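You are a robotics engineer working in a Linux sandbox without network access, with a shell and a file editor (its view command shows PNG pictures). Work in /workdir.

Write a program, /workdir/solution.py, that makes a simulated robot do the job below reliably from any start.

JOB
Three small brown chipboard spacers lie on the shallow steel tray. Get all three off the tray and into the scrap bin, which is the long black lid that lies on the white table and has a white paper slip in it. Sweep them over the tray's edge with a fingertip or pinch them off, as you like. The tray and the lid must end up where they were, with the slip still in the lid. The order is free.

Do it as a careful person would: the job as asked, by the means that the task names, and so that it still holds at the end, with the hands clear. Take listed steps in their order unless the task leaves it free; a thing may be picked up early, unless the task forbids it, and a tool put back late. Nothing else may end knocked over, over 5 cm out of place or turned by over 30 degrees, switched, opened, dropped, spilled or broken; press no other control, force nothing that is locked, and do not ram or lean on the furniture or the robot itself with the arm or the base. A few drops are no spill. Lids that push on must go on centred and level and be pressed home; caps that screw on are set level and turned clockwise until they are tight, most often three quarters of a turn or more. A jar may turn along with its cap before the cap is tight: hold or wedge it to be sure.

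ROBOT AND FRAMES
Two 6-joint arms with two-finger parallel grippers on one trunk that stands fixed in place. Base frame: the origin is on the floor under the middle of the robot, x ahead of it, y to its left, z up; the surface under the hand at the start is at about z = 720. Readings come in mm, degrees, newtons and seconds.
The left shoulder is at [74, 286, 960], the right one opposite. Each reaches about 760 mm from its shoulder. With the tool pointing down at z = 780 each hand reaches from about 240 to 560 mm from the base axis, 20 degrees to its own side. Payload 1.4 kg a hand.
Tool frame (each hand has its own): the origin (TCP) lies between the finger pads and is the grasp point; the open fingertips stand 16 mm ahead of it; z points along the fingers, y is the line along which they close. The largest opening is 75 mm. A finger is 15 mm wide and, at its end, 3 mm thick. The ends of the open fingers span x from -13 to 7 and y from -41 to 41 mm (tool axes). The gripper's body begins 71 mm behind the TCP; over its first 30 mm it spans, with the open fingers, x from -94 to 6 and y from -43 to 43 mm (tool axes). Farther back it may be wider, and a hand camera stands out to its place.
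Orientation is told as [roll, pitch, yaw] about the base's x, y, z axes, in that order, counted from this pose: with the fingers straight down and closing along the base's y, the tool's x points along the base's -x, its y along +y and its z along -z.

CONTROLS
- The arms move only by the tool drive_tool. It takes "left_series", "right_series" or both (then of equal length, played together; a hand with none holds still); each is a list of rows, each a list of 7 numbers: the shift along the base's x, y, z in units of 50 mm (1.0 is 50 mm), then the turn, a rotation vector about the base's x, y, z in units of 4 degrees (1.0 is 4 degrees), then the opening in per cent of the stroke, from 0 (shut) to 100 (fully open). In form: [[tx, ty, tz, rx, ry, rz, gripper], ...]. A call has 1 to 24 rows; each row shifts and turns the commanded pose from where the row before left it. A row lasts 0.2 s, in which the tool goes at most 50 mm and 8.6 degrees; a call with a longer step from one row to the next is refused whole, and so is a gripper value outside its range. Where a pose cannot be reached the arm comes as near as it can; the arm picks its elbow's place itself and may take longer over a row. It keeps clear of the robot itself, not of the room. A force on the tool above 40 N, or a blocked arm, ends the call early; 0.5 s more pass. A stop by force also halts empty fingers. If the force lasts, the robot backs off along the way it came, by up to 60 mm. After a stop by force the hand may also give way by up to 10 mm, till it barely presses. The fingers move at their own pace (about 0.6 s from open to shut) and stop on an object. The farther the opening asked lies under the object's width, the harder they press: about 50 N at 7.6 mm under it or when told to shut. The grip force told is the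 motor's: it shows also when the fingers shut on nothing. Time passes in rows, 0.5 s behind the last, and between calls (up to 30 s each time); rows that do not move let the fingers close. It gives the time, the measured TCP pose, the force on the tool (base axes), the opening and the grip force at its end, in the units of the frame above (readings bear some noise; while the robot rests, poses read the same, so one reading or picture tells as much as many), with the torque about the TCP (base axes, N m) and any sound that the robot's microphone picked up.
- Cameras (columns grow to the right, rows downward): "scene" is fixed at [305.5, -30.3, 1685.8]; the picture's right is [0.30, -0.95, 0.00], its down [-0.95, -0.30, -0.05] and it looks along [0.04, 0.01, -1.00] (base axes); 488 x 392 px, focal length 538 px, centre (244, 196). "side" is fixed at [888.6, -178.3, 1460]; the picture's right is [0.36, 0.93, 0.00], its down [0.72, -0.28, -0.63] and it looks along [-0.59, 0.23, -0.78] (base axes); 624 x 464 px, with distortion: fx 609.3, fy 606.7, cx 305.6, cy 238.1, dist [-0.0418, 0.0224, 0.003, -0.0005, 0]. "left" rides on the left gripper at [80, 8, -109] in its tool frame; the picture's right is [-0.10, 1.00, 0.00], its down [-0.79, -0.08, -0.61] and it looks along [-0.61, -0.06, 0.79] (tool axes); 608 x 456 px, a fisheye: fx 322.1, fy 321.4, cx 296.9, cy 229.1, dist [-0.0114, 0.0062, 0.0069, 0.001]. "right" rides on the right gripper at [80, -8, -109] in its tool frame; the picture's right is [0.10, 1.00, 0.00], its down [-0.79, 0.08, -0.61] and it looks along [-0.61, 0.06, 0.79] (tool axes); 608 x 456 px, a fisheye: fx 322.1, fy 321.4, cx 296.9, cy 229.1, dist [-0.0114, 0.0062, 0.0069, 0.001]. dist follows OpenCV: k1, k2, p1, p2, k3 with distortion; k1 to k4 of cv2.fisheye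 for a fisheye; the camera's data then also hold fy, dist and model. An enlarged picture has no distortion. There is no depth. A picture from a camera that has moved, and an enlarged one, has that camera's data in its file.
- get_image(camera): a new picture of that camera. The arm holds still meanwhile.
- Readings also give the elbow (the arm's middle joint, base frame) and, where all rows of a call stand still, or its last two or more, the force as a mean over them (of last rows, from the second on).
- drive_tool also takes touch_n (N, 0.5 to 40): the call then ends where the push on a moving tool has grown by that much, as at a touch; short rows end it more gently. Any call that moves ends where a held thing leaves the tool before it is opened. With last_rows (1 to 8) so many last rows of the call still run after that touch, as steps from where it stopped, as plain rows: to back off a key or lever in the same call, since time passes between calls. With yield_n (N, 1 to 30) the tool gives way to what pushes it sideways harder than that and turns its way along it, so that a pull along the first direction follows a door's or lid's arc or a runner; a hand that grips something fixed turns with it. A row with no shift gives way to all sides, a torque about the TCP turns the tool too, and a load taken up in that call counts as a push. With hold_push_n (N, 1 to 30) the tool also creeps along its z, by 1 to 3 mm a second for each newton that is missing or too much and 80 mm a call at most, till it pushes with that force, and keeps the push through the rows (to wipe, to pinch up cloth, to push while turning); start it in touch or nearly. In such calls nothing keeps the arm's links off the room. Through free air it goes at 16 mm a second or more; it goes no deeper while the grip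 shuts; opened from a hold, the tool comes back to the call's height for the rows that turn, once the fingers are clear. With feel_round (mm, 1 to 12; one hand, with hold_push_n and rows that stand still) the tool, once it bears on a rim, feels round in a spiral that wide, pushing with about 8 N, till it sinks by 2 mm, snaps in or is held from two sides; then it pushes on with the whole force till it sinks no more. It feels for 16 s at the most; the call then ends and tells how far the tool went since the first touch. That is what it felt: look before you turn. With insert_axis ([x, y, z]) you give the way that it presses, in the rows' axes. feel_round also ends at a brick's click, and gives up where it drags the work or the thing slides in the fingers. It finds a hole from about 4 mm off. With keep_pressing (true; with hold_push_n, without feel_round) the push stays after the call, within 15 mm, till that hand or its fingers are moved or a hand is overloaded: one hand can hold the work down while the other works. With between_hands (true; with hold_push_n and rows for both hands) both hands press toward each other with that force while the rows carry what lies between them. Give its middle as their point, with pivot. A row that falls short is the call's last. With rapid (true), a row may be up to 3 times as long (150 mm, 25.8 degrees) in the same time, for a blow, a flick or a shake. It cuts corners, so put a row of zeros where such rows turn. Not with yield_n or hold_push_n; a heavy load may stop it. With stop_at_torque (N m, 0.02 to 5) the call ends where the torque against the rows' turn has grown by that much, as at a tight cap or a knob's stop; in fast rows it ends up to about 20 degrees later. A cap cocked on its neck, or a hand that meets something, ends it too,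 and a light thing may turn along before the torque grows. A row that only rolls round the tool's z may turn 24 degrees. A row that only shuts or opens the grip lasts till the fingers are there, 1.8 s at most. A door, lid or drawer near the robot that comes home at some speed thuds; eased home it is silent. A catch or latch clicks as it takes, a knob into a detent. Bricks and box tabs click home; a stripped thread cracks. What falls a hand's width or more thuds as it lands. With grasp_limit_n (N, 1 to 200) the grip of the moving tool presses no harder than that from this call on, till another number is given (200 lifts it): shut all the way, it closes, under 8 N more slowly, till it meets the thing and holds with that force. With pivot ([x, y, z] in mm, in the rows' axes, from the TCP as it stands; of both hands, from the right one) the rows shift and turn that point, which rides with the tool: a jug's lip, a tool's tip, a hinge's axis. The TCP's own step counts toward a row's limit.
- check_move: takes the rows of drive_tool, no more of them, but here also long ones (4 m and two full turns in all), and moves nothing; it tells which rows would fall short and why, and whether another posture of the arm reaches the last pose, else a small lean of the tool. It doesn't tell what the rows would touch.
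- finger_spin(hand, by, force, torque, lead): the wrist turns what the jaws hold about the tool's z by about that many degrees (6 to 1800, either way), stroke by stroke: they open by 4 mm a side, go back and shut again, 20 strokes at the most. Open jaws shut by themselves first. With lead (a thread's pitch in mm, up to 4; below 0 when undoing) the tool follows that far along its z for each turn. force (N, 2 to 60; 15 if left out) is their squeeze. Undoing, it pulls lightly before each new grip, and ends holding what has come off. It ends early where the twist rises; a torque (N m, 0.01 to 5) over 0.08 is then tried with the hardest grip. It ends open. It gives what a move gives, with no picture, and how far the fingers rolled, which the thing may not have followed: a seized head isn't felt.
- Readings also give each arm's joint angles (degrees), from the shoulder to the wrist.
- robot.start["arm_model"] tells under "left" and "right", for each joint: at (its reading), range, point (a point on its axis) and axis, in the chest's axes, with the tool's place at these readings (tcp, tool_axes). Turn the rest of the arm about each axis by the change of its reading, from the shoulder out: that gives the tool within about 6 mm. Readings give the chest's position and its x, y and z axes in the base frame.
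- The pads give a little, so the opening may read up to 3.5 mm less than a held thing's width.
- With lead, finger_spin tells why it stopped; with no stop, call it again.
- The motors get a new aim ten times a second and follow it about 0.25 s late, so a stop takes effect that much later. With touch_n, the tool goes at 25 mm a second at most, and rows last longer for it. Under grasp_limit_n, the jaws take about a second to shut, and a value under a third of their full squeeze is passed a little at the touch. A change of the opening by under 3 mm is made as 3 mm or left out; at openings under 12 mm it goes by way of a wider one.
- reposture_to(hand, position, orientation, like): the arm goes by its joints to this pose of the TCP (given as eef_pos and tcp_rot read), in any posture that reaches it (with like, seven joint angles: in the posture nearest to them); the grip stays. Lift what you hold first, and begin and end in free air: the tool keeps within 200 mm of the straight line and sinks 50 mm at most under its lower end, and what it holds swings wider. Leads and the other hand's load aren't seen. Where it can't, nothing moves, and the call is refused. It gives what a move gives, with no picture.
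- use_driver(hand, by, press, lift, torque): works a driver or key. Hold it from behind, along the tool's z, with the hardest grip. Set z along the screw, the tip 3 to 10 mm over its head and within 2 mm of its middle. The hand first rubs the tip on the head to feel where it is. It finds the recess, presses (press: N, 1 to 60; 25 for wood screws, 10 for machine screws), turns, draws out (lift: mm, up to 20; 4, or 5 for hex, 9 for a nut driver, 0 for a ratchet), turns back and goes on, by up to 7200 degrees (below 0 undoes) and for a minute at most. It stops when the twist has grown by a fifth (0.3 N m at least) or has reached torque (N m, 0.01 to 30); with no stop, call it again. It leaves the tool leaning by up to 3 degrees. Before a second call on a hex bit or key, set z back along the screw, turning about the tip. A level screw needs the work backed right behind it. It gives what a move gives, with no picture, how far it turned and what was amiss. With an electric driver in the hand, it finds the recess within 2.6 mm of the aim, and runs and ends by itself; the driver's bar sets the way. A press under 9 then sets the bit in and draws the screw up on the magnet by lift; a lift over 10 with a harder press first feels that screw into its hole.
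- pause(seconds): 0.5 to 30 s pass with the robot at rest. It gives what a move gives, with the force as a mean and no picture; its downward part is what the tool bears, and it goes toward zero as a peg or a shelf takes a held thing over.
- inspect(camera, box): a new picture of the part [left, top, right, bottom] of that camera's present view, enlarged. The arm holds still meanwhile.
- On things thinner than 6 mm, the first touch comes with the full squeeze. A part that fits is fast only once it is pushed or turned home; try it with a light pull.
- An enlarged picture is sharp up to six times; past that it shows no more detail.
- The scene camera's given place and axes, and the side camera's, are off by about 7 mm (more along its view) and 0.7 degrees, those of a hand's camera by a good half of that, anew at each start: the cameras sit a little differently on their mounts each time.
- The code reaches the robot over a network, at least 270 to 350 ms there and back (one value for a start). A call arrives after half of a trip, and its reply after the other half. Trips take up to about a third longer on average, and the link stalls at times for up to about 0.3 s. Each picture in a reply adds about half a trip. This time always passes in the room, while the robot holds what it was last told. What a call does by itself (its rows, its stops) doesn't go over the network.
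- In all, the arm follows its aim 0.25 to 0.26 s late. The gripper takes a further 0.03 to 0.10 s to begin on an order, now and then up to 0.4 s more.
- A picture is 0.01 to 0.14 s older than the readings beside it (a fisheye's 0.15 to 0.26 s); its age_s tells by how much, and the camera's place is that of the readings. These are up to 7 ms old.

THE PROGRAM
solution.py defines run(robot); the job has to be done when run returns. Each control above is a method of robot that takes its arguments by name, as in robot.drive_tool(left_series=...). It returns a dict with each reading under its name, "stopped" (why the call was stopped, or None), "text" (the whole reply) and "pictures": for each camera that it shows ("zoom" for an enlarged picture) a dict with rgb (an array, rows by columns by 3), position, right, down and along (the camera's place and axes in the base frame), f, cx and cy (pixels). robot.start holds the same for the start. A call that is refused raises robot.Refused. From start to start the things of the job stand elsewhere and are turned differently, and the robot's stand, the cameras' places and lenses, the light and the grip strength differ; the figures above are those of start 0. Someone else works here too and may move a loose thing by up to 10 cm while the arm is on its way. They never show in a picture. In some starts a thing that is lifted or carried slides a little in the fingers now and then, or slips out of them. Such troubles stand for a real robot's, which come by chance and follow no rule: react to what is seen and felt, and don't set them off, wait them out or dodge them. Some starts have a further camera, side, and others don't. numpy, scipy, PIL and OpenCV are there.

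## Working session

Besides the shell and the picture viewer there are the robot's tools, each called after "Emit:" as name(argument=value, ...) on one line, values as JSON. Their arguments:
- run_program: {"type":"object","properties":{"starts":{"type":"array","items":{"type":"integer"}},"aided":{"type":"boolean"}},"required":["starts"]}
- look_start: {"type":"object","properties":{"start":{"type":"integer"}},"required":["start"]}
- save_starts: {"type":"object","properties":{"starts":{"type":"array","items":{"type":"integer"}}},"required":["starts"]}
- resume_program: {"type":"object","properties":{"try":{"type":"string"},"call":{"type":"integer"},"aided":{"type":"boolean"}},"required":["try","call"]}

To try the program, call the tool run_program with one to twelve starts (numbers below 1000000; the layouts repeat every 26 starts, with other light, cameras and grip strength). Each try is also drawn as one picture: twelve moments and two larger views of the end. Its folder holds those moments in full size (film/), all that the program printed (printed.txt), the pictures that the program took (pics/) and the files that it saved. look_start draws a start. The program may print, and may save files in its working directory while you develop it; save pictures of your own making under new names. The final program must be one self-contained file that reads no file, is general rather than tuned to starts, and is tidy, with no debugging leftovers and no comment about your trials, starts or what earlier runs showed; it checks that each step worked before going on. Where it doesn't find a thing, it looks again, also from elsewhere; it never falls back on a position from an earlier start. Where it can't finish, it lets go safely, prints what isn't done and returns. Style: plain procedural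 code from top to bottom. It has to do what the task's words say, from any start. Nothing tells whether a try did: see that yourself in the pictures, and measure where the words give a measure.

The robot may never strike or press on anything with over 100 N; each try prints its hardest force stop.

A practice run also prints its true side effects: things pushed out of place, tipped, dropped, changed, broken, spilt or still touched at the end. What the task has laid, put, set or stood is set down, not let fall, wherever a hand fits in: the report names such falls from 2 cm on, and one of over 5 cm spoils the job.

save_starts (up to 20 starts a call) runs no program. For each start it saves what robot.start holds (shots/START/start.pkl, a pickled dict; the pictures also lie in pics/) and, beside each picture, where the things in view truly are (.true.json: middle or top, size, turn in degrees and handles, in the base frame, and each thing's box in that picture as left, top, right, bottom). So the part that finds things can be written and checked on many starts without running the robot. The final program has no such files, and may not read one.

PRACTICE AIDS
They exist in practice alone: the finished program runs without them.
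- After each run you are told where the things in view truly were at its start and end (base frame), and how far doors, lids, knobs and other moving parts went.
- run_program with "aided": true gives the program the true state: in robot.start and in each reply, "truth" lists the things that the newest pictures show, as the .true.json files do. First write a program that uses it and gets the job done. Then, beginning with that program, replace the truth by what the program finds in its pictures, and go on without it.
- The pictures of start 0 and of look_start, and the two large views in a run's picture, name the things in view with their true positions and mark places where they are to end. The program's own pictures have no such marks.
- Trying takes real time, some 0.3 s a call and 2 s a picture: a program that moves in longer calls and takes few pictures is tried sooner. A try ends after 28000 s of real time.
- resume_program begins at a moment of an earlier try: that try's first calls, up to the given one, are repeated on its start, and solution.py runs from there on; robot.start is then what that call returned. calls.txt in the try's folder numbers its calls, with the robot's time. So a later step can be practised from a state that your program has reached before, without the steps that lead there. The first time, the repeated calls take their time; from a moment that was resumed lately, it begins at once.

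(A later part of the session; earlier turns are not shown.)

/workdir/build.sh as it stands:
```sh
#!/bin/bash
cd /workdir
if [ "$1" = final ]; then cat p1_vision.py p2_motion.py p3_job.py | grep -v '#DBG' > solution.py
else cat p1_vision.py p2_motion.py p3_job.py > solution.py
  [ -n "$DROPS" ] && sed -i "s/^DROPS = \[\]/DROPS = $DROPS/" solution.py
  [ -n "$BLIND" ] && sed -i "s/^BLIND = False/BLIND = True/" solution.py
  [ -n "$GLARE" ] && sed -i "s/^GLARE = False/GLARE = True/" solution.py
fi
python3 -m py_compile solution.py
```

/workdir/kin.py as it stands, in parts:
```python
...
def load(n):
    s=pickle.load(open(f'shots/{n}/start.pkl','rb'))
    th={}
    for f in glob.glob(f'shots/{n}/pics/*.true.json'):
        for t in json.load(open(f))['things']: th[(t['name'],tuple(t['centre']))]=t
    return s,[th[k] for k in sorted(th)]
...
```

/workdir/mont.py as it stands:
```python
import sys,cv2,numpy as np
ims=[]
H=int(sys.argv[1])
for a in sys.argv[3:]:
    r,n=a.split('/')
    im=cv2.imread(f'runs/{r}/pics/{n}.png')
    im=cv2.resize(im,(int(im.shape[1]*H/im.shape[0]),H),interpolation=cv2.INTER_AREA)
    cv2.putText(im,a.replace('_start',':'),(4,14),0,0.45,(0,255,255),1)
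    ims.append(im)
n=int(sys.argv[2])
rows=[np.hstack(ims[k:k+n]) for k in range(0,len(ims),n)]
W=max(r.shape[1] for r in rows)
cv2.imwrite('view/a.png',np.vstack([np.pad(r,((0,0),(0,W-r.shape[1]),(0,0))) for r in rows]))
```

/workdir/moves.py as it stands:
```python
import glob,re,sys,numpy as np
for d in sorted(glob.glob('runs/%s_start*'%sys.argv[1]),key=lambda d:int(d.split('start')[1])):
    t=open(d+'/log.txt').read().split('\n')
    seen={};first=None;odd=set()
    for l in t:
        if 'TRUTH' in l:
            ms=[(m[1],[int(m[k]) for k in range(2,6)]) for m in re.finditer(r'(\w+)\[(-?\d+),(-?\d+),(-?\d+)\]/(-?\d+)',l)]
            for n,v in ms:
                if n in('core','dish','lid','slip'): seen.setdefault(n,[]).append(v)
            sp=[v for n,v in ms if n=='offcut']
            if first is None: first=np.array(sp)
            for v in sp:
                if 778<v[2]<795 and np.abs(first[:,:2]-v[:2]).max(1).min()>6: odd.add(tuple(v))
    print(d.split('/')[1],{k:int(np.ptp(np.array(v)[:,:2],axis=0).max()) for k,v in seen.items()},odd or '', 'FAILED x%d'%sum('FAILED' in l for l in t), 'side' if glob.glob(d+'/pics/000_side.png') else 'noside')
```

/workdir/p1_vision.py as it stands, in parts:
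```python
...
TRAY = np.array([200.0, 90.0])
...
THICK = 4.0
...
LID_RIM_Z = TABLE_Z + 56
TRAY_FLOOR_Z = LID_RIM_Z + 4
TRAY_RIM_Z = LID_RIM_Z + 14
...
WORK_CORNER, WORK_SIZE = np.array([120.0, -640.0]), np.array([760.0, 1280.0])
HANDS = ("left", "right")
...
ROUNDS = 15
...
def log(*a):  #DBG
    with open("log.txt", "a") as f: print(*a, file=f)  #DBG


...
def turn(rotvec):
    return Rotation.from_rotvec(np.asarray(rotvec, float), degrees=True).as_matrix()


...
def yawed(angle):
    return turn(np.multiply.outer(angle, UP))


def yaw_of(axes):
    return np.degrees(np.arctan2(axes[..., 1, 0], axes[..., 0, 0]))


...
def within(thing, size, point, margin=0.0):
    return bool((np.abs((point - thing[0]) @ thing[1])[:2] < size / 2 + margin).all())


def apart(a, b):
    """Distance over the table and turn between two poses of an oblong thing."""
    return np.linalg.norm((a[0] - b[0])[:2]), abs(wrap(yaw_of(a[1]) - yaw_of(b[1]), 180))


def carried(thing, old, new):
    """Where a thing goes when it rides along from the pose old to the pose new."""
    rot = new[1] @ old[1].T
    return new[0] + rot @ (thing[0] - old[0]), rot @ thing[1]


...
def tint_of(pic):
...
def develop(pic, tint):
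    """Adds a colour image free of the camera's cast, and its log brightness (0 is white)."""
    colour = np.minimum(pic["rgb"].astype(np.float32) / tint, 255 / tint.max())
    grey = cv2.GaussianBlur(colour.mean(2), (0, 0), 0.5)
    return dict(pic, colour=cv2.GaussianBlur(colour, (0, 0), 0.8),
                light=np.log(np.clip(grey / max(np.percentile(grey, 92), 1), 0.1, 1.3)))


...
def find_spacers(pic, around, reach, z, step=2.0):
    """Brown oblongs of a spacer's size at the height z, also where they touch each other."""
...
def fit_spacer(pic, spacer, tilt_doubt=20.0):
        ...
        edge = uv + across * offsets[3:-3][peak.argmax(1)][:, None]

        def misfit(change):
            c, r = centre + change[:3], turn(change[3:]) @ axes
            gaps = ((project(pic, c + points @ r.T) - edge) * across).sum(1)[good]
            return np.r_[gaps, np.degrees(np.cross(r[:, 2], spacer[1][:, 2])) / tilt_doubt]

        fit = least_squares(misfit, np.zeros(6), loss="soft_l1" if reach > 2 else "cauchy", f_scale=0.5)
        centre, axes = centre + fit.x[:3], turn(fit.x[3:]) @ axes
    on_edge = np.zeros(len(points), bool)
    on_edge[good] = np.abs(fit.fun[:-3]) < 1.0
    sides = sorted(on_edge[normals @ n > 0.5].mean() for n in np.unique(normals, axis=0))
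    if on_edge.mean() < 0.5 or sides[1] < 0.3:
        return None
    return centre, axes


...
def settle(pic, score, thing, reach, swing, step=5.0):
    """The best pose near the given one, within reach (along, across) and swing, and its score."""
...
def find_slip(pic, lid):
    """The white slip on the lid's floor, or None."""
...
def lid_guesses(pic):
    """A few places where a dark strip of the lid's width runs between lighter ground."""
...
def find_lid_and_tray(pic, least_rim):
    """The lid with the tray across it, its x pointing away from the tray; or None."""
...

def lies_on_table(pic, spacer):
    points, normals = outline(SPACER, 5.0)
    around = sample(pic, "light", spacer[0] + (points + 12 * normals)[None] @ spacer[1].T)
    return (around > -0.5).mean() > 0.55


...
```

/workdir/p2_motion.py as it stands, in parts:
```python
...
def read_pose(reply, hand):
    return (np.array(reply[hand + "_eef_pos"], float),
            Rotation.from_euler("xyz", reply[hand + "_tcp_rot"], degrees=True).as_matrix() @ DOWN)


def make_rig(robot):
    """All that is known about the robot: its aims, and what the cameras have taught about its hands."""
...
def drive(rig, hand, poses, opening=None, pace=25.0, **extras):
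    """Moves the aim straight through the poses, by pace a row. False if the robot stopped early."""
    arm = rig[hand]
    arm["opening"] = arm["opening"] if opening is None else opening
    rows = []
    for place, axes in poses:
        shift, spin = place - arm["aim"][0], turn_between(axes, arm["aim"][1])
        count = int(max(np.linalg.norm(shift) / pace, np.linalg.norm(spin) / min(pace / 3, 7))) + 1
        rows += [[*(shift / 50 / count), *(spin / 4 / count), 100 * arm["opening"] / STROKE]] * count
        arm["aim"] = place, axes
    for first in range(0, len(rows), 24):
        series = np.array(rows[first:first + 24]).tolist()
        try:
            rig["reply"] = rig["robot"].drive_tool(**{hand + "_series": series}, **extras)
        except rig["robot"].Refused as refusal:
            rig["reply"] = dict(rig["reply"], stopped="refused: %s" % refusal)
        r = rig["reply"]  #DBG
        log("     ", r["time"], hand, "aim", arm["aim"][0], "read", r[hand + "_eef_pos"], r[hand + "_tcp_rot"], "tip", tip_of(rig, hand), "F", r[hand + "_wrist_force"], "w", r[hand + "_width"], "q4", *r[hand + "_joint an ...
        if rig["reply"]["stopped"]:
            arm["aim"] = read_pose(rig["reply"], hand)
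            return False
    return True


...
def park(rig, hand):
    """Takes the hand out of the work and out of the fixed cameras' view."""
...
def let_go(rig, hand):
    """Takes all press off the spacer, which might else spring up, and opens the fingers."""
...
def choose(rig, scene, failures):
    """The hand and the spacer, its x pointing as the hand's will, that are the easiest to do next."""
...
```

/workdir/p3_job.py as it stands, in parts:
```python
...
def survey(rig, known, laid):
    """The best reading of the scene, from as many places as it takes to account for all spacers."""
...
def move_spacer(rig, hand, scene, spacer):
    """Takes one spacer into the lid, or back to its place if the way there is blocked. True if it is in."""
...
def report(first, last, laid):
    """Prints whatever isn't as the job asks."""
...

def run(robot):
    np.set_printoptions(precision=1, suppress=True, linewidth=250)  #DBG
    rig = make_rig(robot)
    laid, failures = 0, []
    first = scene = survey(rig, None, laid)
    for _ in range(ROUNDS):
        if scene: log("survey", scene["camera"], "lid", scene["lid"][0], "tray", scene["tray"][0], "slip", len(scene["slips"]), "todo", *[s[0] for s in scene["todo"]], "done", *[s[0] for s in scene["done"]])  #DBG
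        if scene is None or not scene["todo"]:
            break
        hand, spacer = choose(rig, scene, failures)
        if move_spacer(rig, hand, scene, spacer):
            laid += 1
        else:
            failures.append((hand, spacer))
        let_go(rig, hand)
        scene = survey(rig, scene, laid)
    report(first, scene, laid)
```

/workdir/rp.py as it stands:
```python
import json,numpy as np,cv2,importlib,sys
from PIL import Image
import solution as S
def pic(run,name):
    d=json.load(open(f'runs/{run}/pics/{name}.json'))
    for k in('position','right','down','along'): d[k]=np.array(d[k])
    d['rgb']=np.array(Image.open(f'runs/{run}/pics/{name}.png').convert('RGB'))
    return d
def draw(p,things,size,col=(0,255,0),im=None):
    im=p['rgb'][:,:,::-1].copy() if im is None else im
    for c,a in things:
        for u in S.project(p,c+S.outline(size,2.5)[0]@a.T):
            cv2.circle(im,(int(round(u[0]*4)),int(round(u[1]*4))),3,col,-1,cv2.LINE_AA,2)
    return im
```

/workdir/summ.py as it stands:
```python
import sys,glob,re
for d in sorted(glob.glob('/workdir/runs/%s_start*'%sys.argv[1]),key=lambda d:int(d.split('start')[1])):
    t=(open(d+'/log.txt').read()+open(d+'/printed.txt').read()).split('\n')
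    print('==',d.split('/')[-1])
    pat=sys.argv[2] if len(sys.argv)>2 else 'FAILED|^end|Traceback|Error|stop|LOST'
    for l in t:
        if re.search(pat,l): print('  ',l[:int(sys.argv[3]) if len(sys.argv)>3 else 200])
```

```bash
cd /workdir && python3 - <<'E'
from rp import *
p=pic('020_start46','004_scene'); p=S.develop(p,S.tint_of(pic('020_start46','000_scene')))
gs=S.lid_guesses(p)
im=draw(p,gs,S.LID,(0,0,255))
im=draw(p,[(np.array([503,166,776.]),S.yawed(91.))],S.LID,(0,255,0),im)
print([(g[0],S.yaw_of(g[1])) for g in gs])
cv2.imwrite('view/a.png',np.hstack([cv2.resize(p['rgb'][:,:,::-1],None,fx=1.4,fy=1.4),cv2.resize(im,None,fx=1.4,fy=1.4)]))
E
```

```text
[(array([830., 460., 776.]), np.float64(174.0)), (array([660., 475., 776.]), np.float64(171.0)), (array([495., 500., 776.]), np.float64(171.0))]
```

View /workdir/view/a.png

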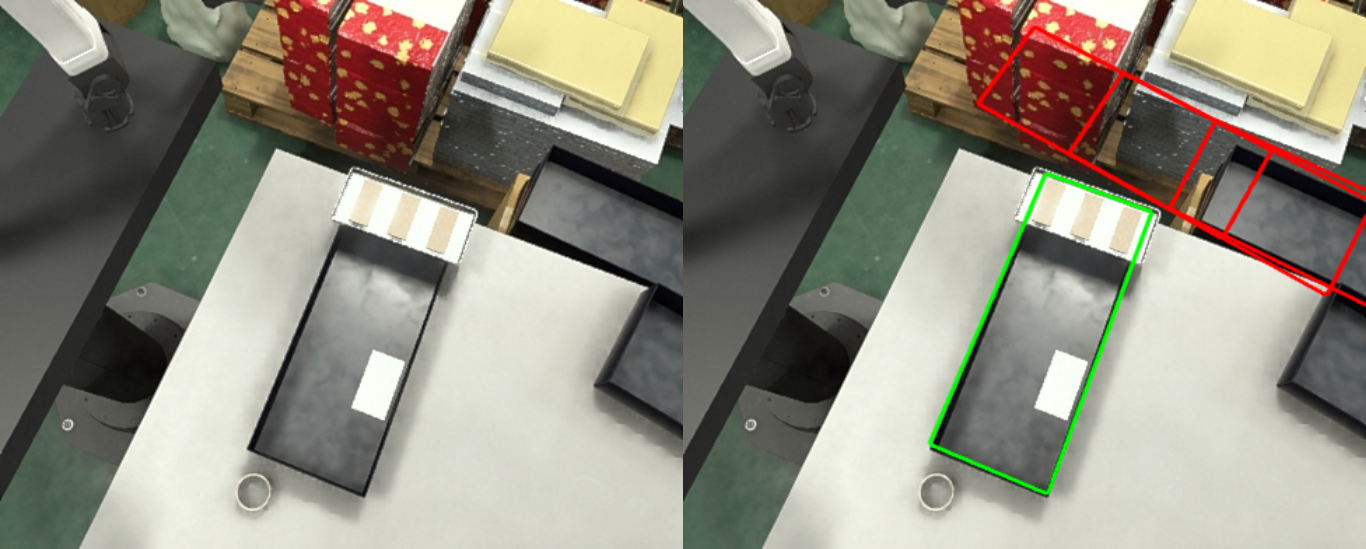

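Emit:
save_starts(starts=[26,27,28,29,30,31,32,33,34,35,36,37,38,39,40,41,42,43,44,45])

```text
shots/26: start.pkl, pics/000_scene.true.json, pics/000_right.true.json, pics/000_left.true.json, pics/000_side.true.json
shots/27: start.pkl, pics/000_scene.true.json, pics/000_right.true.json, pics/000_left.true.json, pics/000_side.true.json
shots/28: start.pkl, pics/000_scene.true.json, pics/000_right.true.json, pics/000_left.true.json, pics/000_side.true.json
shots/29: start.pkl, pics/000_scene.true.json, pics/000_right.true.json, pics/000_left.true.json, pics/000_side.true.json
shots/30: start.pkl, pics/000_scene.true.json, pics/000_right.true.json, pics/000_left.true.json, pics/000_side.true.json
shots/31: start.pkl, pics/000_scene.true.json, pics/000_right.true.json, pics/000_left.true.json, pics/000_side.true.json
shots/32: start.pkl, pics/000_scene.true.json, pics/000_right.true.json, pics/000_left.true.json, pics/000_side.true.json
shots/33: start.pkl, pics/000_scene.true.json, pics/000_right.true.json, pics/000_left.true.json, pics/000_side.true.json
shots/34: start.pkl, pics/000_scene.true.json, pics/000_right.true.json, pics/000_left.true.json, pics/000_side.true.json
shots/35: start.pkl, pics/000_scene.true.json, pics/000_right.true.json, pics/000_left.true.json, pics/000_side.true.json
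shots/36: start.pkl, pics/000_scene.true.json, pics/000_right.true.json, pics/000_left.true.json, pics/000_side.true.json
shots/37: start.pkl, pics/000_scene.true.json, pics/000_right.true.json, pics/000_left.true.json, pics/000_side.true.json
shots/38: start.pkl, pics/000_scene.true.json, pics/000_right.true.json, pics/000_left.true.json, pics/000_side.true.json
shots/39: start.pkl, pics/000_scene.true.json, pics/000_right.true.json, pics/000_left.true.json, pics/000_side.true.json
shots/40: start.pkl, pics/000_scene.true.json, pics/000_right.true.json, pics/000_left.true.json, pics/000_side.true.json
shots/41: start.pkl, pics/000_scene.true.json, pics/000_right.true.json, pics/000_left.true.json, pics/000_side.true.json
shots/42: start.pkl, pics/000_scene.true.json, pics/000_right.true.json, pics/000_left.true.json, pics/000_side.true.json
shots/43: start.pkl, pics/000_scene.true.json, pics/000_right.true.json, pics/000_left.true.json, pics/000_side.true.json
shots/44: start.pkl, pics/000_scene.true.json, pics/000_right.true.json, pics/000_left.true.json, pics/000_side.true.json
shots/45: start.pkl, pics/000_scene.true.json, pics/000_right.true.json, pics/000_left.true.json, pics/000_side.true.json
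```

Emit:
save_starts(starts=[46,47,48,49,50,51,52,53,54,55,56,57,58,59,60,61,62,63,64,65])

```text
shots/46: start.pkl, pics/000_scene.true.json, pics/000_right.true.json, pics/000_left.true.json, pics/000_side.true.json
shots/47: start.pkl, pics/000_scene.true.json, pics/000_right.true.json, pics/000_left.true.json, pics/000_side.true.json
shots/48: start.pkl, pics/000_scene.true.json, pics/000_right.true.json, pics/000_left.true.json, pics/000_side.true.json
shots/49: start.pkl, pics/000_scene.true.json, pics/000_right.true.json, pics/000_left.true.json, pics/000_side.true.json
shots/50: start.pkl, pics/000_scene.true.json, pics/000_right.true.json, pics/000_left.true.json, pics/000_side.true.json
shots/51: start.pkl, pics/000_scene.true.json, pics/000_right.true.json, pics/000_left.true.json, pics/000_side.true.json
shots/52: start.pkl, pics/000_scene.true.json, pics/000_right.true.json, pics/000_left.true.json, pics/000_side.true.json
shots/53: start.pkl, pics/000_scene.true.json, pics/000_right.true.json, pics/000_left.true.json, pics/000_side.true.json
shots/54: start.pkl, pics/000_scene.true.json, pics/000_right.true.json, pics/000_left.true.json, pics/000_side.true.json
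shots/55: start.pkl, pics/000_scene.true.json, pics/000_right.true.json, pics/000_left.true.json, pics/000_side.true.json
shots/56: start.pkl, pics/000_scene.true.json, pics/000_right.true.json, pics/000_left.true.json, pics/000_side.true.json
shots/57: start.pkl, pics/000_scene.true.json, pics/000_right.true.json, pics/000_left.true.json, pics/000_side.true.json
shots/58: start.pkl, pics/000_scene.true.json, pics/000_right.true.json, pics/000_left.true.json, pics/000_side.true.json
shots/59: start.pkl, pics/000_scene.true.json, pics/000_right.true.json, pics/000_left.true.json, pics/000_side.true.json
shots/60: start.pkl, pics/000_scene.true.json, pics/000_right.true.json, pics/000_left.true.json, pics/000_side.true.json
shots/61: start.pkl, pics/000_scene.true.json, pics/000_right.true.json, pics/000_left.true.json, pics/000_side.true.json
shots/62: start.pkl, pics/000_scene.true.json, pics/000_right.true.json, pics/000_left.true.json, pics/000_side.true.json
shots/63: start.pkl, pics/000_scene.true.json, pics/000_right.true.json, pics/000_left.true.json, pics/000_side.true.json
shots/64: start.pkl, pics/000_scene.true.json, pics/000_right.true.json, pics/000_left.true.json, pics/000_side.true.json
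shots/65: start.pkl, pics/000_scene.true.json, pics/000_right.true.json, pics/000_left.true.json, pics/000_side.true.json
```

```bash
cd /workdir && nproc && python3 - <<'E'
import json,cv2,numpy as np
t=json.load(open('shots/46/pics/000_scene.true.json')); print(str(t)[:600])
ims=[cv2.resize(cv2.imread(f'shots/{n}/pics/000_scene.png'),(200,160),interpolation=cv2.INTER_AREA) for n in range(26,66)]
cv2.imwrite('view/a.png',np.vstack([np.hstack(ims[k:k+8]) for k in range(0,40,8)]))
E
```

```text
2
{'time_s': 0.0, 'things': [{'name': 'chipboard offcut', 'centre': [439.0, 339.0, 782.0], 'size': [30.0, 70.0, 4.0], 'yaw': 1.0, 'tilt': 0, 'foot_top_z': [780.0, 784.0], 'box': [249, 128, 274, 162]}, {'name': 'long black lid', 'centre': [503.0, 166.0, 748.0], 'size': [170.0, 430.0, 56.0], 'yaw': 1.0, 'tilt': 0, 'foot_top_z': [720.0, 776.0], 'box': [176, 161, 320, 356]}, {'name': 'chipboard offcut', 'centre': [499.0, 341.0, 782.0], 'size': [30.0, 70.0, 4.0], 'yaw': 1.0, 'tilt': 0, 'foot_top_z': [780.0, 784.0], 'box': [276, 137, 301, 172]}, {'name': 'chipboard offcut', 'centre': [559.0, 342.0, 78
```

View /workdir/view/a.png

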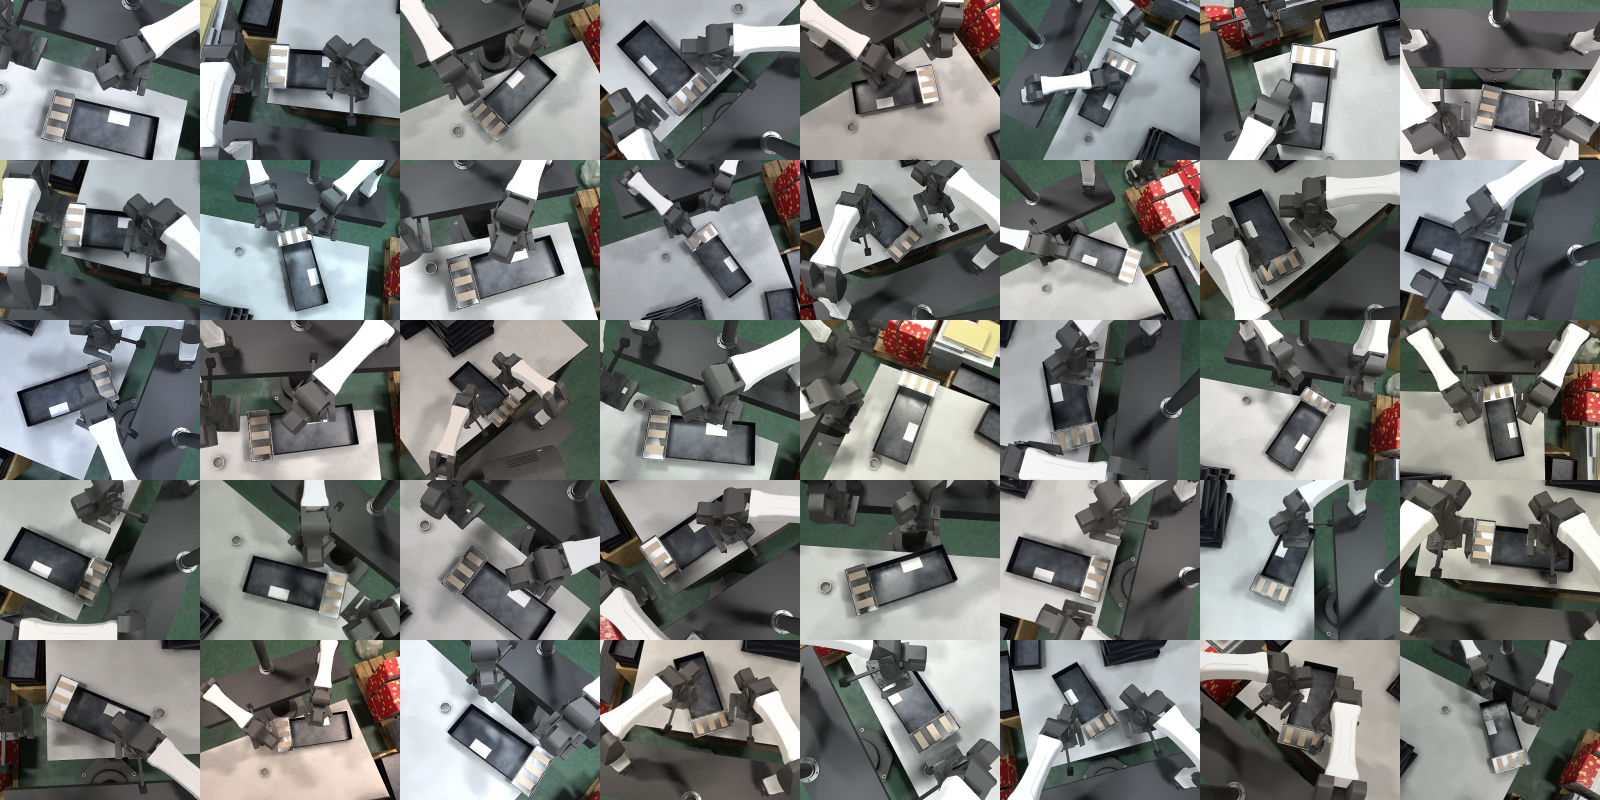

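```bash
cd /workdir && sed -i "s|for f in glob.glob(f'shots/{n%26}/pics/\*.true.json'):|for f in sum((glob.glob(f'shots/{n%26+k}/pics/*.true.json') for k in (0,26,52)),[]):|" ev.py && python3 -c "
import ev
print([n for n in range(26) if len(ev.truth(n))<2])" && python3 ev.py runs 8 && python3 ev.py scene 26 66
```

```text
[]
MISS runs/010_start4177/pics/121_scene.png None []
80 pics; time 2.1 true total [1.47 1.59 1.91] walls [0.46000001 0.52699997 0.79000002] rim [0.67000002 0.68000001 0.87      ] slip 0.97 false top [1.03 1.04 1.04 1.05 1.05 1.06 1.14 1.28]
errors [[12. 20. 24.]
 [11. 17. 21.]]
MISS shots/61/pics/000_scene.png None [(4, 0.550000011920929, 0.6800000071525574, 0), (4, 0.550000011920929, 0.6800000071525574, 0)]
MISS shots/64/pics/000_scene.png None [(18, 0.41999998688697815, 0.7900000214576721, 0)]
40 pics; time 1.8 true total [1.21 1.27 1.7 ] walls [0.37       0.39900001 0.61000001] rim [0.67000002 0.69899999 0.83999997] slip 0.65 false top [0.98 1.   1.02 1.03 1.03 1.05 1.13 1.37]
errors [[ 9. 20. 30.]
 [ 9. 17. 28.]]
```

```bash
cd /workdir && python3 ev.py side 26 66; python3 mont.py 392 3 010_start4177/121_scene 010_start4177/$(ls runs/010_start4177/pics | grep scene.png | sed -n 2p | sed 's/.png//')
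```

```text
MISS shots/61/pics/000_side.png None [(9, 0.47999998927116394, 0.75, 0), (464, 0.4300000071525574, 0.6000000238418579, 0), (83, 0.36000001430511475, 0.5099999904632568, 0)]
40 pics; time 2.3 true total [1.23 1.36 1.67] walls [0.47       0.48950001 0.64499998] rim [0.56999999 0.67750001 0.83499998] slip 0.68 false top [0.86 0.87 0.91 0.91 0.93 1.03 1.37 1.53]
errors [[ 7. 15. 19.]
 [ 8. 19. 23.]]
```

View /workdir/view/a.png

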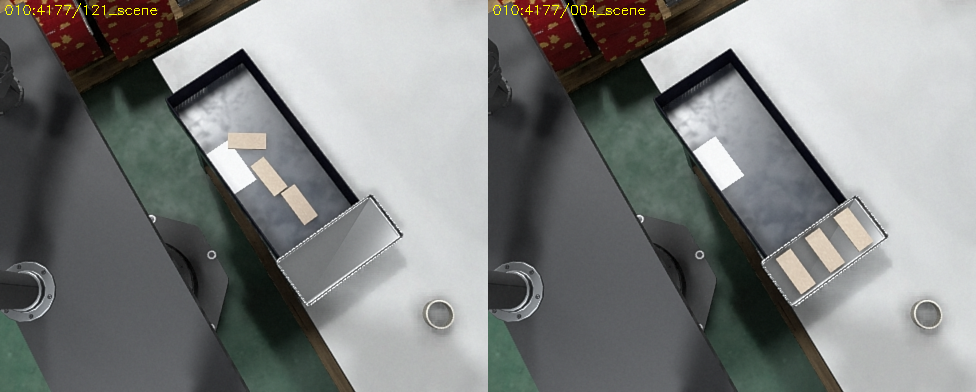

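```bash
cd /workdir && python3 - <<'E'
p=open('p1_vision.py').read()
old=p[p.index('def tray_guesses('):p.index('def lies_on_table(')]
new='''def find_lid_and_tray(pic, known):
    """The lid, its x pointing away from the tray, and the tray across it; or None.

    The tray is sought where it was, under whatever looks like a spacer, and across dark strips.
    """
    spacers = find_spacers(pic, WORK_CORNER + WORK_SIZE / 2, 500, TRAY_FLOOR_Z + THICK)[:8]
    strips = [settle(pic, lid_score, strip, (0, 20), 5) for strip in dark_strips(pic)]
    guesses = [(known["tray"], (45, 45))] if known else []
    guesses += [(crosswise(spacer, TRAY_RIM_Z), (75, 45)) for spacer in spacers]
    guesses += [(crosswise(strip, TRAY_RIM_Z), (20, 290)) for strip, walls in strips if walls > 0.2]
    choices = []
    for guess, reach in guesses:
        tray, rim = settle(pic, tray_score, guess, reach, 15)
        if rim < 0.5 or any(apart(tray, other)[0] < 3 for *_, other in choices):
            continue
        lid, walls = settle(pic, partial(lid_score, tray=tray), crosswise(tray, LID_RIM_Z), (195, 20), 10)
        if (lid[0] - tray[0]) @ lid[1][:, 0] < 0:
            lid = lid[0], lid[1] @ yawed(180.0)
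        signs = (3 * (find_slip(pic, lid) is not None) + sum(within(tray, TRAY, centre) for centre, _ in spacers)
                 + 2 * bool(known and apart(tray, known["tray"])[0] < 20))
        log("   lid/tray", lid[0], round(walls, 2), round(rim, 2), signs / 3)  #DBG
        choices.append((walls + rim + 0.1 * signs, lid, tray))
    score, *pair = max(choices, key=lambda choice: choice[0], default=(0,))
    return pair if score > 1.25 else None


'''
p=p.replace(old,new)
p=p.replace('''def carried(''','''def crosswise(thing, z):
    """The pose of something that lies across the thing at the height z."""
    return np.array([*thing[0][:2], z]), thing[1] @ yawed(90.0)


def carried(''')
open('p1_vision.py','w').write(p)
E
./build.sh && python3 ev.py scene 26 66 && grep -n '^BLIND\|^DROPS\|^GLARE' solution.py
```

```text
WRONG shots/38/pics/000_scene.png [44.  3.] [(44, 0.3499999940395355, 0.8999999761581421, 1), (633, 0.33000001311302185, 0.5, 0)]
40 pics; time 1.8 true total [1.51 1.59 2.02] walls [0.37       0.41799999 0.61000001] rim [0.64999998 0.69799999 0.83999997] slip 1.69 false top [1.02 1.03 1.03 1.05 1.07 1.13 1.37 1.55]
errors [[10. 21. 30.]
 [ 9. 16. 29.]]
41:DROPS = []  #DBG
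42:BLIND = False  #DBG
43:GLARE = False  #DBG
```

Emit:
run_program(starts=[46,32,61,58,26,39,52,54,56,63,47,64], aided=true)

```text
start 46: the program ran to its end; ended at 173 s after 102 calls; force stops 0; side effects: none; picture: runs/023_start46/film.png
truly, at the start (base frame, mm): chipboard offcut middle [439.0, 339.0, 782.0], turned 1.0 degrees; long black lid middle [503.0, 166.0, 748.0], turned 1.0 degrees; chipboard offcut middle [499.0, 341.0, 782.0], turned 1.0 degrees; chipboard offcut middle [559.0, 342.0, 782.0], turned 1.0 degrees; empty tape core middle [450.0, -98.0, 729.0], turned 90.0 degrees; steel glue dish middle [499.0, 341.0, 783.0], turned -89.0 degrees; white paper slip middle [555.0, 105.0, 725.0], its own corners [[531.0, 59.0, 724.0], [581.0, 60.0, 724.0], [579.0, 150.0, 724.0], [529.0, 149.0, 724.0]], 100% lying open
truly, at the end (base frame, mm): chipboard offcut middle [486.0, 154.0, 726.0], turned 2.0 degrees; long black lid middle [503.0, 166.0, 748.0], turned 1.0 degrees; chipboard offcut middle [484.0, 239.0, 726.0], turned 1.0 degrees; chipboard offcut middle [480.0, 68.0, 726.0], turned 1.0 degrees; steel glue dish middle [500.0, 342.0, 783.0], turned -89.0 degrees
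All spacers are in the lid.

start 32: the program ran to its end; ended at 204 s after 115 calls; force stops 0; side effects: none; picture: runs/023_start32/film.png
truly, at the start (base frame, mm): chipboard offcut middle [471.0, 251.0, 782.0], turned -26.0 degrees; long black lid middle [449.0, 67.0, 748.0], turned -26.0 degrees; chipboard offcut middle [525.0, 225.0, 782.0], turned -26.0 degrees; chipboard offcut middle [579.0, 198.0, 782.0], turned -26.0 degrees; steel glue dish middle [525.0, 225.0, 783.0], turned -116.0 degrees; white paper slip middle [467.0, -11.0, 725.0], its own corners [[425.0, -41.0, 724.0], [470.0, -63.0, 724.0], [510.0, 18.0, 724.0], [465.0, 40.0, 724.0]], 100% lying open; empty tape core middle [450.0, -214.0, 729.0], turned 90.0 degrees
truly, at the end (base frame, mm): chipboard offcut middle [426.0, 61.0, 726.0], turned -25.0 degrees; long black lid middle [449.0, 67.0, 748.0], turned -26.0 degrees; chipboard offcut middle [468.0, 137.0, 726.0], turned -26.0 degrees; chipboard offcut middle [383.0, -20.0, 726.0], turned -25.0 degrees; empty tape core middle [450.0, -214.0, 729.0], turned 90.0 degrees
All spacers are in the lid.

start 61: the program ran to its end; ended at 168 s after 91 calls; force stops 0; side effects: none; picture: runs/023_start61/film.png
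truly, at the start (base frame, mm): chipboard offcut middle [339.0, -94.0, 782.0], turned 116.0 degrees; long black lid middle [470.0, 36.0, 748.0], turned 116.0 degrees; chipboard offcut middle [313.0, -41.0, 782.0], turned 116.0 degrees; chipboard offcut middle [287.0, 13.0, 782.0], turned 116.0 degrees; steel glue dish middle [313.0, -41.0, 783.0], turned 26.0 degrees; white paper slip middle [504.0, 109.0, 725.0], its own corners [[555.0, 107.0, 724.0], [533.0, 151.0, 724.0], [453.0, 112.0, 724.0], [474.0, 67.0, 724.0]], 100% lying open; empty tape core middle [450.0, -338.0, 729.0], turned 90.0 degrees
truly, at the end (base frame, mm): chipboard offcut middle [419.0, -13.0, 726.0], turned 116.0 degrees; long black lid middle [470.0, 36.0, 748.0], turned 116.0 degrees; chipboard offcut middle [407.0, 27.0, 726.0], turned 115.0 degrees; chipboard offcut middle [499.0, 31.0, 726.0], turned 161.0 degrees; empty tape core middle [450.0, -338.0, 729.0], turned 90.0 degrees
All spacers are in the lid.

start 58: the program ran to its end; ended at 170 s after 95 calls; force stops 0; side effects: none; picture: runs/023_start58/film.png
truly, at the start (base frame, mm): chipboard offcut middle [471.0, 251.0, 782.0], turned -26.0 degrees; long black lid middle [449.0, 67.0, 748.0], turned -26.0 degrees; chipboard offcut middle [525.0, 225.0, 782.0], turned -26.0 degrees; chipboard offcut middle [579.0, 198.0, 782.0], turned -26.0 degrees; steel glue dish middle [525.0, 225.0, 783.0], turned -116.0 degrees; white paper slip middle [467.0, -11.0, 725.0], its own corners [[425.0, -41.0, 724.0], [470.0, -63.0, 724.0], [510.0, 18.0, 724.0], [465.0, 40.0, 724.0]], 100% lying open; empty tape core middle [450.0, -214.0, 729.0], turned 90.0 degrees
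truly, at the end (base frame, mm): chipboard offcut middle [417.0, 42.0, 726.0], turned -26.0 degrees; long black lid middle [449.0, 67.0, 748.0], turned -26.0 degrees; chipboard offcut middle [456.0, 128.0, 726.0], turned -26.0 degrees; chipboard offcut middle [375.0, -24.0, 726.0], turned -25.0 degrees; empty tape core middle [450.0, -214.0, 729.0], turned 90.0 degrees
All spacers are in the lid.

start 26: the program ran to its end; ended at 160 s after 92 calls; force stops 0; side effects: none; picture: runs/023_start26/film.png
truly, at the start (base frame, mm): chipboard offcut middle [545.0, -140.0, 782.0], turned -176.0 degrees; long black lid middle [473.0, 30.0, 748.0], turned -176.0 degrees; chipboard offcut middle [485.0, -144.0, 782.0], turned -176.0 degrees; chipboard offcut middle [426.0, -149.0, 782.0], turned -176.0 degrees; white paper slip middle [418.0, 89.0, 725.0], its own corners [[440.0, 135.0, 724.0], [390.0, 132.0, 724.0], [396.0, 42.0, 724.0], [446.0, 46.0, 724.0]], 100% lying open; steel glue dish middle [485.0, -144.0, 783.0], turned 94.0 degrees; empty tape core middle [450.0, -438.0, 729.0], turned 90.0 degrees
truly, at the end (base frame, mm): chipboard offcut middle [491.0, 42.0, 726.0], turned 164.0 degrees; long black lid middle [473.0, 30.0, 748.0], turned -176.0 degrees; chipboard offcut middle [452.0, -44.0, 726.0], turned -176.0 degrees; chipboard offcut middle [501.0, -48.0, 726.0], turned -176.0 degrees; empty tape core middle [450.0, -438.0, 729.0], turned 90.0 degrees
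All spacers are in the lid.

start 39: the program ran to its end; ended at 155 s after 90 calls; force stops 0; side effects: none; picture: runs/023_start39/film.png
truly, at the start (base frame, mm): chipboard offcut middle [505.0, 383.0, 782.0], turned -46.0 degrees; long black lid middle [422.0, 218.0, 748.0], turned -46.0 degrees; chipboard offcut middle [547.0, 340.0, 782.0], turned -46.0 degrees; chipboard offcut middle [589.0, 297.0, 782.0], turned -46.0 degrees; white paper slip middle [413.0, 138.0, 725.0], its own corners [[363.0, 124.0, 724.0], [398.0, 89.0, 724.0], [462.0, 152.0, 724.0], [428.0, 187.0, 724.0]], 100% lying open; empty tape core middle [450.0, -167.0, 729.0], turned 90.0 degrees
truly, at the end (base frame, mm): chipboard offcut middle [367.0, 181.0, 726.0], turned -45.0 degrees; long black lid middle [422.0, 218.0, 748.0], turned -46.0 degrees; chipboard offcut middle [431.0, 250.0, 726.0], turned -45.0 degrees; chipboard offcut middle [317.0, 102.0, 726.0], turned -46.0 degrees; steel glue dish middle [553.0, 338.0, 783.0], turned -136.0 degrees
All spacers are in the lid.

start 52: the program ran to its end; ended at 171 s after 97 calls; force stops 0; side effects: none; picture: runs/023_start52/film.png
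truly, at the start (base frame, mm): chipboard offcut middle [545.0, -140.0, 782.0], turned -176.0 degrees; long black lid middle [473.0, 30.0, 748.0], turned -176.0 degrees; chipboard offcut middle [485.0, -144.0, 782.0], turned -176.0 degrees; chipboard offcut middle [426.0, -149.0, 782.0], turned -176.0 degrees; white paper slip middle [418.0, 89.0, 725.0], its own corners [[440.0, 135.0, 724.0], [390.0, 132.0, 724.0], [396.0, 42.0, 724.0], [446.0, 46.0, 724.0]], 100% lying open; steel glue dish middle [485.0, -144.0, 783.0], turned 94.0 degrees; empty tape core middle [450.0, -438.0, 729.0], turned 90.0 degrees
truly, at the end (base frame, mm): chipboard offcut middle [482.0, 40.0, 726.0], turned -175.0 degrees; long black lid middle [473.0, 30.0, 748.0], turned -176.0 degrees; chipboard offcut middle [462.0, -43.0, 726.0], turned -176.0 degrees; chipboard offcut middle [495.0, -47.0, 726.0], turned -175.0 degrees; empty tape core middle [450.0, -438.0, 729.0], turned 90.0 degrees
All spacers are in the lid.

start 54: the program ran to its end; ended at 160 s after 90 calls; force stops 0; side effects: none; picture: runs/023_start54/film.png
truly, at the start (base frame, mm): chipboard offcut middle [563.0, -202.0, 782.0], turned -158.0 degrees; long black lid middle [441.0, -63.0, 748.0], turned -158.0 degrees; chipboard offcut middle [507.0, -225.0, 782.0], turned -158.0 degrees; chipboard offcut middle [452.0, -247.0, 782.0], turned -158.0 degrees; white paper slip middle [370.0, -24.0, 725.0], its own corners [[376.0, 27.0, 724.0], [330.0, 8.0, 724.0], [364.0, -75.0, 724.0], [410.0, -57.0, 724.0]], 100% lying open; steel glue dish middle [507.0, -225.0, 783.0], turned 112.0 degrees; empty tape core middle [500.0, -385.0, 729.0], turned 90.0 degrees
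truly, at the end (base frame, mm): chipboard offcut middle [451.0, -43.0, 731.0], turned -157.0 degrees; long black lid middle [441.0, -63.0, 748.0], turned -158.0 degrees; chipboard offcut middle [451.0, -141.0, 726.0], turned -156.0 degrees; chipboard offcut middle [446.0, -54.0, 726.0], turned -156.0 degrees; empty tape core middle [500.0, -385.0, 729.0], turned 90.0 degrees; steel glue dish middle [508.0, -225.0, 783.0], turned 112.0 degrees
Not done: only 2 spacer(s) can be seen in the lid.

start 56: the program ran to its end; ended at 171 s after 95 calls; force stops 0; side effects: none; picture: runs/023_start56/film.png
truly, at the start (base frame, mm): chipboard offcut middle [407.0, 59.0, 782.0], turned -20.0 degrees; long black lid middle [403.0, -126.0, 748.0], turned -20.0 degrees; chipboard offcut middle [463.0, 38.0, 782.0], turned -20.0 degrees; chipboard offcut middle [520.0, 18.0, 782.0], turned -20.0 degrees; white paper slip middle [429.0, -202.0, 725.0], its own corners [[390.0, -236.0, 724.0], [437.0, -253.0, 724.0], [468.0, -168.0, 724.0], [421.0, -151.0, 724.0]], 100% lying open; steel glue dish middle [463.0, 38.0, 783.0], turned -110.0 degrees; empty tape core middle [450.0, -413.0, 729.0], turned 90.0 degrees
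truly, at the end (base frame, mm): chipboard offcut middle [379.0, -128.0, 726.0], turned -40.0 degrees; long black lid middle [403.0, -126.0, 748.0], turned -20.0 degrees; chipboard offcut middle [408.0, -51.0, 726.0], turned -20.0 degrees; chipboard offcut middle [445.0, -72.0, 726.0], turned -20.0 degrees; empty tape core middle [450.0, -413.0, 729.0], turned 90.0 degrees; white paper slip middle [429.0, -202.0, 725.0], its own corners [[390.0, -236.0, 724.0], [437.0, -253.0, 724.0], [468.0, -169.0, 724.0], [421.0, -151.0, 724.0]], 100% lying open
All spacers are in the lid.

start 63: the program ran to its end; ended at 153 s after 84 calls; force stops 0; side effects: none; picture: runs/023_start63/film.png
truly, at the start (base frame, mm): chipboard offcut middle [429.0, -87.0, 782.0], turned 107.0 degrees; long black lid middle [578.0, 22.0, 748.0], turned 107.0 degrees; chipboard offcut middle [411.0, -29.0, 782.0], turned 107.0 degrees; chipboard offcut middle [393.0, 28.0, 782.0], turned 107.0 degrees; steel glue dish middle [411.0, -29.0, 783.0], turned 17.0 degrees; empty tape core middle [450.0, -277.0, 729.0], turned 90.0 degrees; white paper slip middle [623.0, 89.0, 725.0], its own corners [[673.0, 78.0, 724.0], [659.0, 126.0, 724.0], [573.0, 100.0, 724.0], [587.0, 52.0, 724.0]], 100% lying open
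truly, at the end (base frame, mm): chipboard offcut middle [503.0, -27.0, 726.0], turned 107.0 degrees; long black lid middle [578.0, 22.0, 748.0], turned 107.0 degrees; chipboard offcut middle [463.0, 0.0, 726.0], turned 108.0 degrees; chipboard offcut middle [494.0, 21.0, 730.0], turned 107.0 degrees; empty tape core middle [450.0, -277.0, 729.0], turned 90.0 degrees
All spacers are in the lid.

start 47: the program ran to its end; ended at 159 s after 93 calls; force stops 0; side effects: none; picture: runs/023_start47/film.png
truly, at the start (base frame, mm): chipboard offcut middle [267.0, 136.0, 782.0], turned 21.0 degrees; long black lid middle [386.0, -5.0, 748.0], turned 21.0 degrees; chipboard offcut middle [323.0, 158.0, 782.0], turned 21.0 degrees; chipboard offcut middle [379.0, 180.0, 782.0], turned 21.0 degrees; steel glue dish middle [323.0, 158.0, 783.0], turned -69.0 degrees; white paper slip middle [456.0, -45.0, 725.0], its own corners [[449.0, -96.0, 724.0], [496.0, -78.0, 724.0], [463.0, 6.0, 724.0], [416.0, -12.0, 724.0]], 100% lying open; empty tape core middle [312.0, -320.0, 729.0], turned 90.0 degrees
truly, at the end (base frame, mm): chipboard offcut middle [381.0, -15.0, 726.0], turned 22.0 degrees; long black lid middle [386.0, -5.0, 748.0], turned 21.0 degrees; chipboard offcut middle [349.0, 66.0, 726.0], turned 21.0 degrees; chipboard offcut middle [403.0, -98.0, 726.0], turned 22.0 degrees; empty tape core middle [312.0, -320.0, 729.0], turned 90.0 degrees; steel glue dish middle [325.0, 159.0, 783.0], turned -69.0 degrees
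All spacers are in the lid.

start 64: the program ran to its end; ended at 166 s after 92 calls; force stops 0; side effects: none; picture: runs/023_start64/film.png
truly, at the start (base frame, mm): chipboard offcut middle [320.0, -101.0, 782.0], turned 116.0 degrees; long black lid middle [452.0, 28.0, 748.0], turned 116.0 degrees; chipboard offcut middle [294.0, -47.0, 782.0], turned 116.0 degrees; chipboard offcut middle [269.0, 7.0, 782.0], turned 116.0 degrees; steel glue dish middle [294.0, -47.0, 783.0], turned 26.0 degrees; empty tape core middle [322.0, -270.0, 729.0], turned 90.0 degrees; white paper slip middle [487.0, 101.0, 725.0], its own corners [[538.0, 98.0, 724.0], [516.0, 143.0, 724.0], [435.0, 104.0, 724.0], [457.0, 59.0, 724.0]], 100% lying open
truly, at the end (base frame, mm): chipboard offcut middle [382.0, -28.0, 726.0], turned 115.0 degrees; long black lid middle [452.0, 28.0, 748.0], turned 116.0 degrees; chipboard offcut middle [374.0, 13.0, 726.0], turned 114.0 degrees; chipboard offcut middle [460.0, 23.0, 726.0], turned 116.0 degrees; empty tape core middle [322.0, -270.0, 729.0], turned 90.0 degrees
All spacers are in the lid.
```

```bash
cd /workdir && python3 moves.py 023; python3 summ.py 023 'FAILED|stopped' 60 | tr '\n' ' '; echo; grep -hE 'let go at' runs/023_*/log.txt | awk '{printf "%s ",$NF}'; echo; for s in 32 39; do echo == $s; grep -E 'plan|off \[.*twist|touch|laid|FAILED' runs/023_start$s/log.txt | cut -c1-110; done
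```

```text
023_start26 {'core': 0, 'lid': 0, 'dish': 3, 'slip': 0}  FAILED x0 side
023_start32 {'core': 0, 'lid': 0, 'dish': 1, 'slip': 1} {(464, 227, 789, -26)} FAILED x2 side
023_start39 {'dish': 6, 'lid': 0, 'slip': 0}  FAILED x0 side
023_start46 {'dish': 1, 'lid': 0, 'slip': 0, 'core': 0}  FAILED x0 side
023_start47 {'core': 0, 'dish': 2, 'lid': 0, 'slip': 0}  FAILED x0 side
023_start52 {'core': 0, 'lid': 0, 'dish': 3, 'slip': 0}  FAILED x0 side
023_start54 {'core': 0, 'dish': 1, 'lid': 0, 'slip': 0}  FAILED x2 side
023_start56 {'core': 0, 'lid': 0, 'slip': 0, 'dish': 2}  FAILED x0 side
023_start58 {'core': 0, 'lid': 0, 'dish': 3, 'slip': 1}  FAILED x0 side
023_start61 {'core': 0, 'lid': 0, 'dish': 2, 'slip': 0}  FAILED x0 side
023_start63 {'core': 0, 'lid': 0, 'dish': 2, 'slip': 0}  FAILED x1 side
023_start64 {'core': 0, 'lid': 0, 'dish': 1, 'slip': 0}  FAILED x0 side
== 023_start26 == 023_start32          46.0 left aim [469.9 134.8 744.3] read [471.4, 132.8,     FAILED lay          46.7 left aim [471.4 132.8 755.4] read [471.3, 132.9,           88.6 left aim [431.5  63.5 837.5] read [455.0, 191.7,     FAILED lay == 023_start39 == 023_start46 == 023_start47 == 023_start52 == 023_start54          92.7 right aim [444.  -47.4 775.3] read [443.2, -47.7,    FAILED lay          132.4 right aim [410.3  33.8 838.9] read [436.6, -4.7,    FAILED lay == 023_start56 == 023_start58 == 023_start61 == 023_start63          40.5 left aim [504.1  25.  839.1] read [497.0, 20.1, 8    FAILED lay == 023_start64 
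1.4 3.5 2.1 2.6 2.0 1.6 1.0 3.3 4.4 3.3 2.4 2.3 1.3 2.1 1.7 1.5 1.7 1.7 0.5 2.0 3.8 5.5 0.9 0.8 1.2 1.6 4.7 0.8 1.6 0.8 1.1 5.9 1.5 0.8 2.7 3.1 2.2 
== 32
   grip plan 1.5 0.0 [0. 0. 0.] 54.0
   off [3.2 5.5 0. ] 21.1 twist [ 0.7  0.2 -0.3]
   off [0.5 0.  0. ] 15.7 twist [-0.1 -0.1 -0.5]
   touch -0.4
   lay plan 4.3 [472.4 134.1 724. ] [-72. -12. -52.] [0. 0. 0.]
FAILED lay
   grip plan 8.0 0.0 [-0.  0.  0.] 46.0
   off [-3.  -2.8  0. ] 18.9 twist [-0.3 -0.5 -0.1]
   touch -0.3
   lay plan 6.7 [431.5  63.5 724. ] [ 12. -12. -52.] [  -0.   -0. -180.]
FAILED lay
   grip plan 7.3 10.0 [-0.  0.  0.] 50.0
   off [-3.4 -4.6 -0.7] 19.3 twist [ 0.3 -2.9  0.4]
   off [ 0.7 -0.8  0.1] 16.8 twist [0.3 0.1 0.1]
   touch -3.5
   lay plan 6.5 [434.9  68.4 724. ] [  0. -12. -52.] [  0.  -0. 180.]
   laid 0.6 [-1.6  0.   0.6]
   grip plan 21.3 0.0 [ 0. 10.  0.] 46.0
   off [ 2.6 -0.1 -0. ] 17.4 twist [-0.5  0.4 -0.9]
   touch 1.2
   lay plan 14.4 [385.3 -21.6 728.9] [108.  -24.  -47.1] [ 1.8 -0.9  0. ]
   laid -1.8 [ 1.1 -2.6 -1.8]
== 39
   grip plan 3.7 0.0 [-0. -5.  0.] 54.0
   off [-0.8  0.9  0. ] 16.2 twist [ 0.4  0.3 -0.1]
   touch 1.0
   lay plan 5.3 [440.  250.5 724. ] [-36. -12. -52.] [   5.5    5.6 -179.8]
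   laid 0.7 [-0.4  0.1  0.7]
   grip plan 7.8 0.0 [-0.  0.  0.] 50.0
   off [ 1.5 -1.   0. ] 20.4 twist [-0.5 -0.4  0.3]
   touch 0.7
   lay plan 8.2 [373.1 181.4 724. ] [ 60. -12. -52.] [ -0.  -0. 180.]
   laid 0.2 [-0.2 -1.2  0.2]
   grip plan 27.4 0.0 [ -0. -15.   0.] 42.0
   off [-3.  -0.4  0. ] 14.9 twist [-0.2 -0.4 -0.3]
   touch 2.3
   lay plan 11.1 [321.1  97.7 724. ] [156.  12. -52.] [-16.7 -16.5 178.5]
   laid 1.8 [-0.4 -0.3  1.8]
```

```bash
cd /workdir && python3 - <<'E'
p=open('p2_motion.py').read()
p=p.replace('''        try:
            rig["reply"] = rig["robot"].drive_tool(**{hand + "_series": series}, **extras)
        except rig["robot"].Refused as refusal:
            rig["reply"] = dict(rig["reply"], stopped="refused: %s" % refusal)
''','''        rig["reply"] = rig["robot"].drive_tool(**{hand + "_series": series}, **extras)
''')
open('p2_motion.py','w').write(p)
p=open('p1_vision.py').read()
p=p.replace('''        centre, axes = centre + fit.x[:3], turn(fit.x[3:]) @ axes
''','''        if np.linalg.norm(fit.x[:3]) > 150:
            return None
        centre, axes = centre + fit.x[:3], turn(fit.x[3:]) @ axes
''')
open('p1_vision.py','w').write(p)
p=open('p3_job.py').read()
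old=p[p.index('def run(robot):'):]
new='''def clear_tray(rig):
    """Looks, moves a spacer and looks again, till none is left outside the lid."""
    laid, failures = 0, []
    first = scene = survey(rig, None, laid)
    for _ in range(ROUNDS):
        if scene: log("survey", scene["camera"], "lid", scene["lid"][0], "tray", scene["tray"][0], "slip", len(scene["slips"]), "todo", *[s[0] for s in scene["todo"]], "done", *[s[0] for s in scene["done"]])  #DBG
        if scene is None or not scene["todo"]:
            break
        hand, spacer = choose(rig, scene, failures)
        if move_spacer(rig, hand, scene, spacer):
            laid += 1
        else:
            failures.append((hand, spacer))
        let_go(rig, hand)
        scene = survey(rig, scene, laid)
    report(first, scene, laid)


def run(robot):
    np.set_printoptions(precision=1, suppress=True, linewidth=250)  #DBG
    rig = make_rig(robot)
    try:
        clear_tray(rig)
    except robot.Refused as refusal:
        print("Not done: the spacers may not all be in the lid, for a call was refused:", refusal)
        for hand in HANDS:
            rig[hand]["aim"] = read_pose(rig["reply"], hand)
            let_go(rig, hand)
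            park(rig, hand)
'''
p=p.replace(old,new)
open('p3_job.py','w').write(p)
E
DROPS="[(110,-135)]" ./build.sh && grep -n '^BLIND\|^DROPS\|^GLARE' solution.py
```

```text
41:DROPS = [(110,-135)]  #DBG
42:BLIND = False  #DBG
43:GLARE = False  #DBG
```

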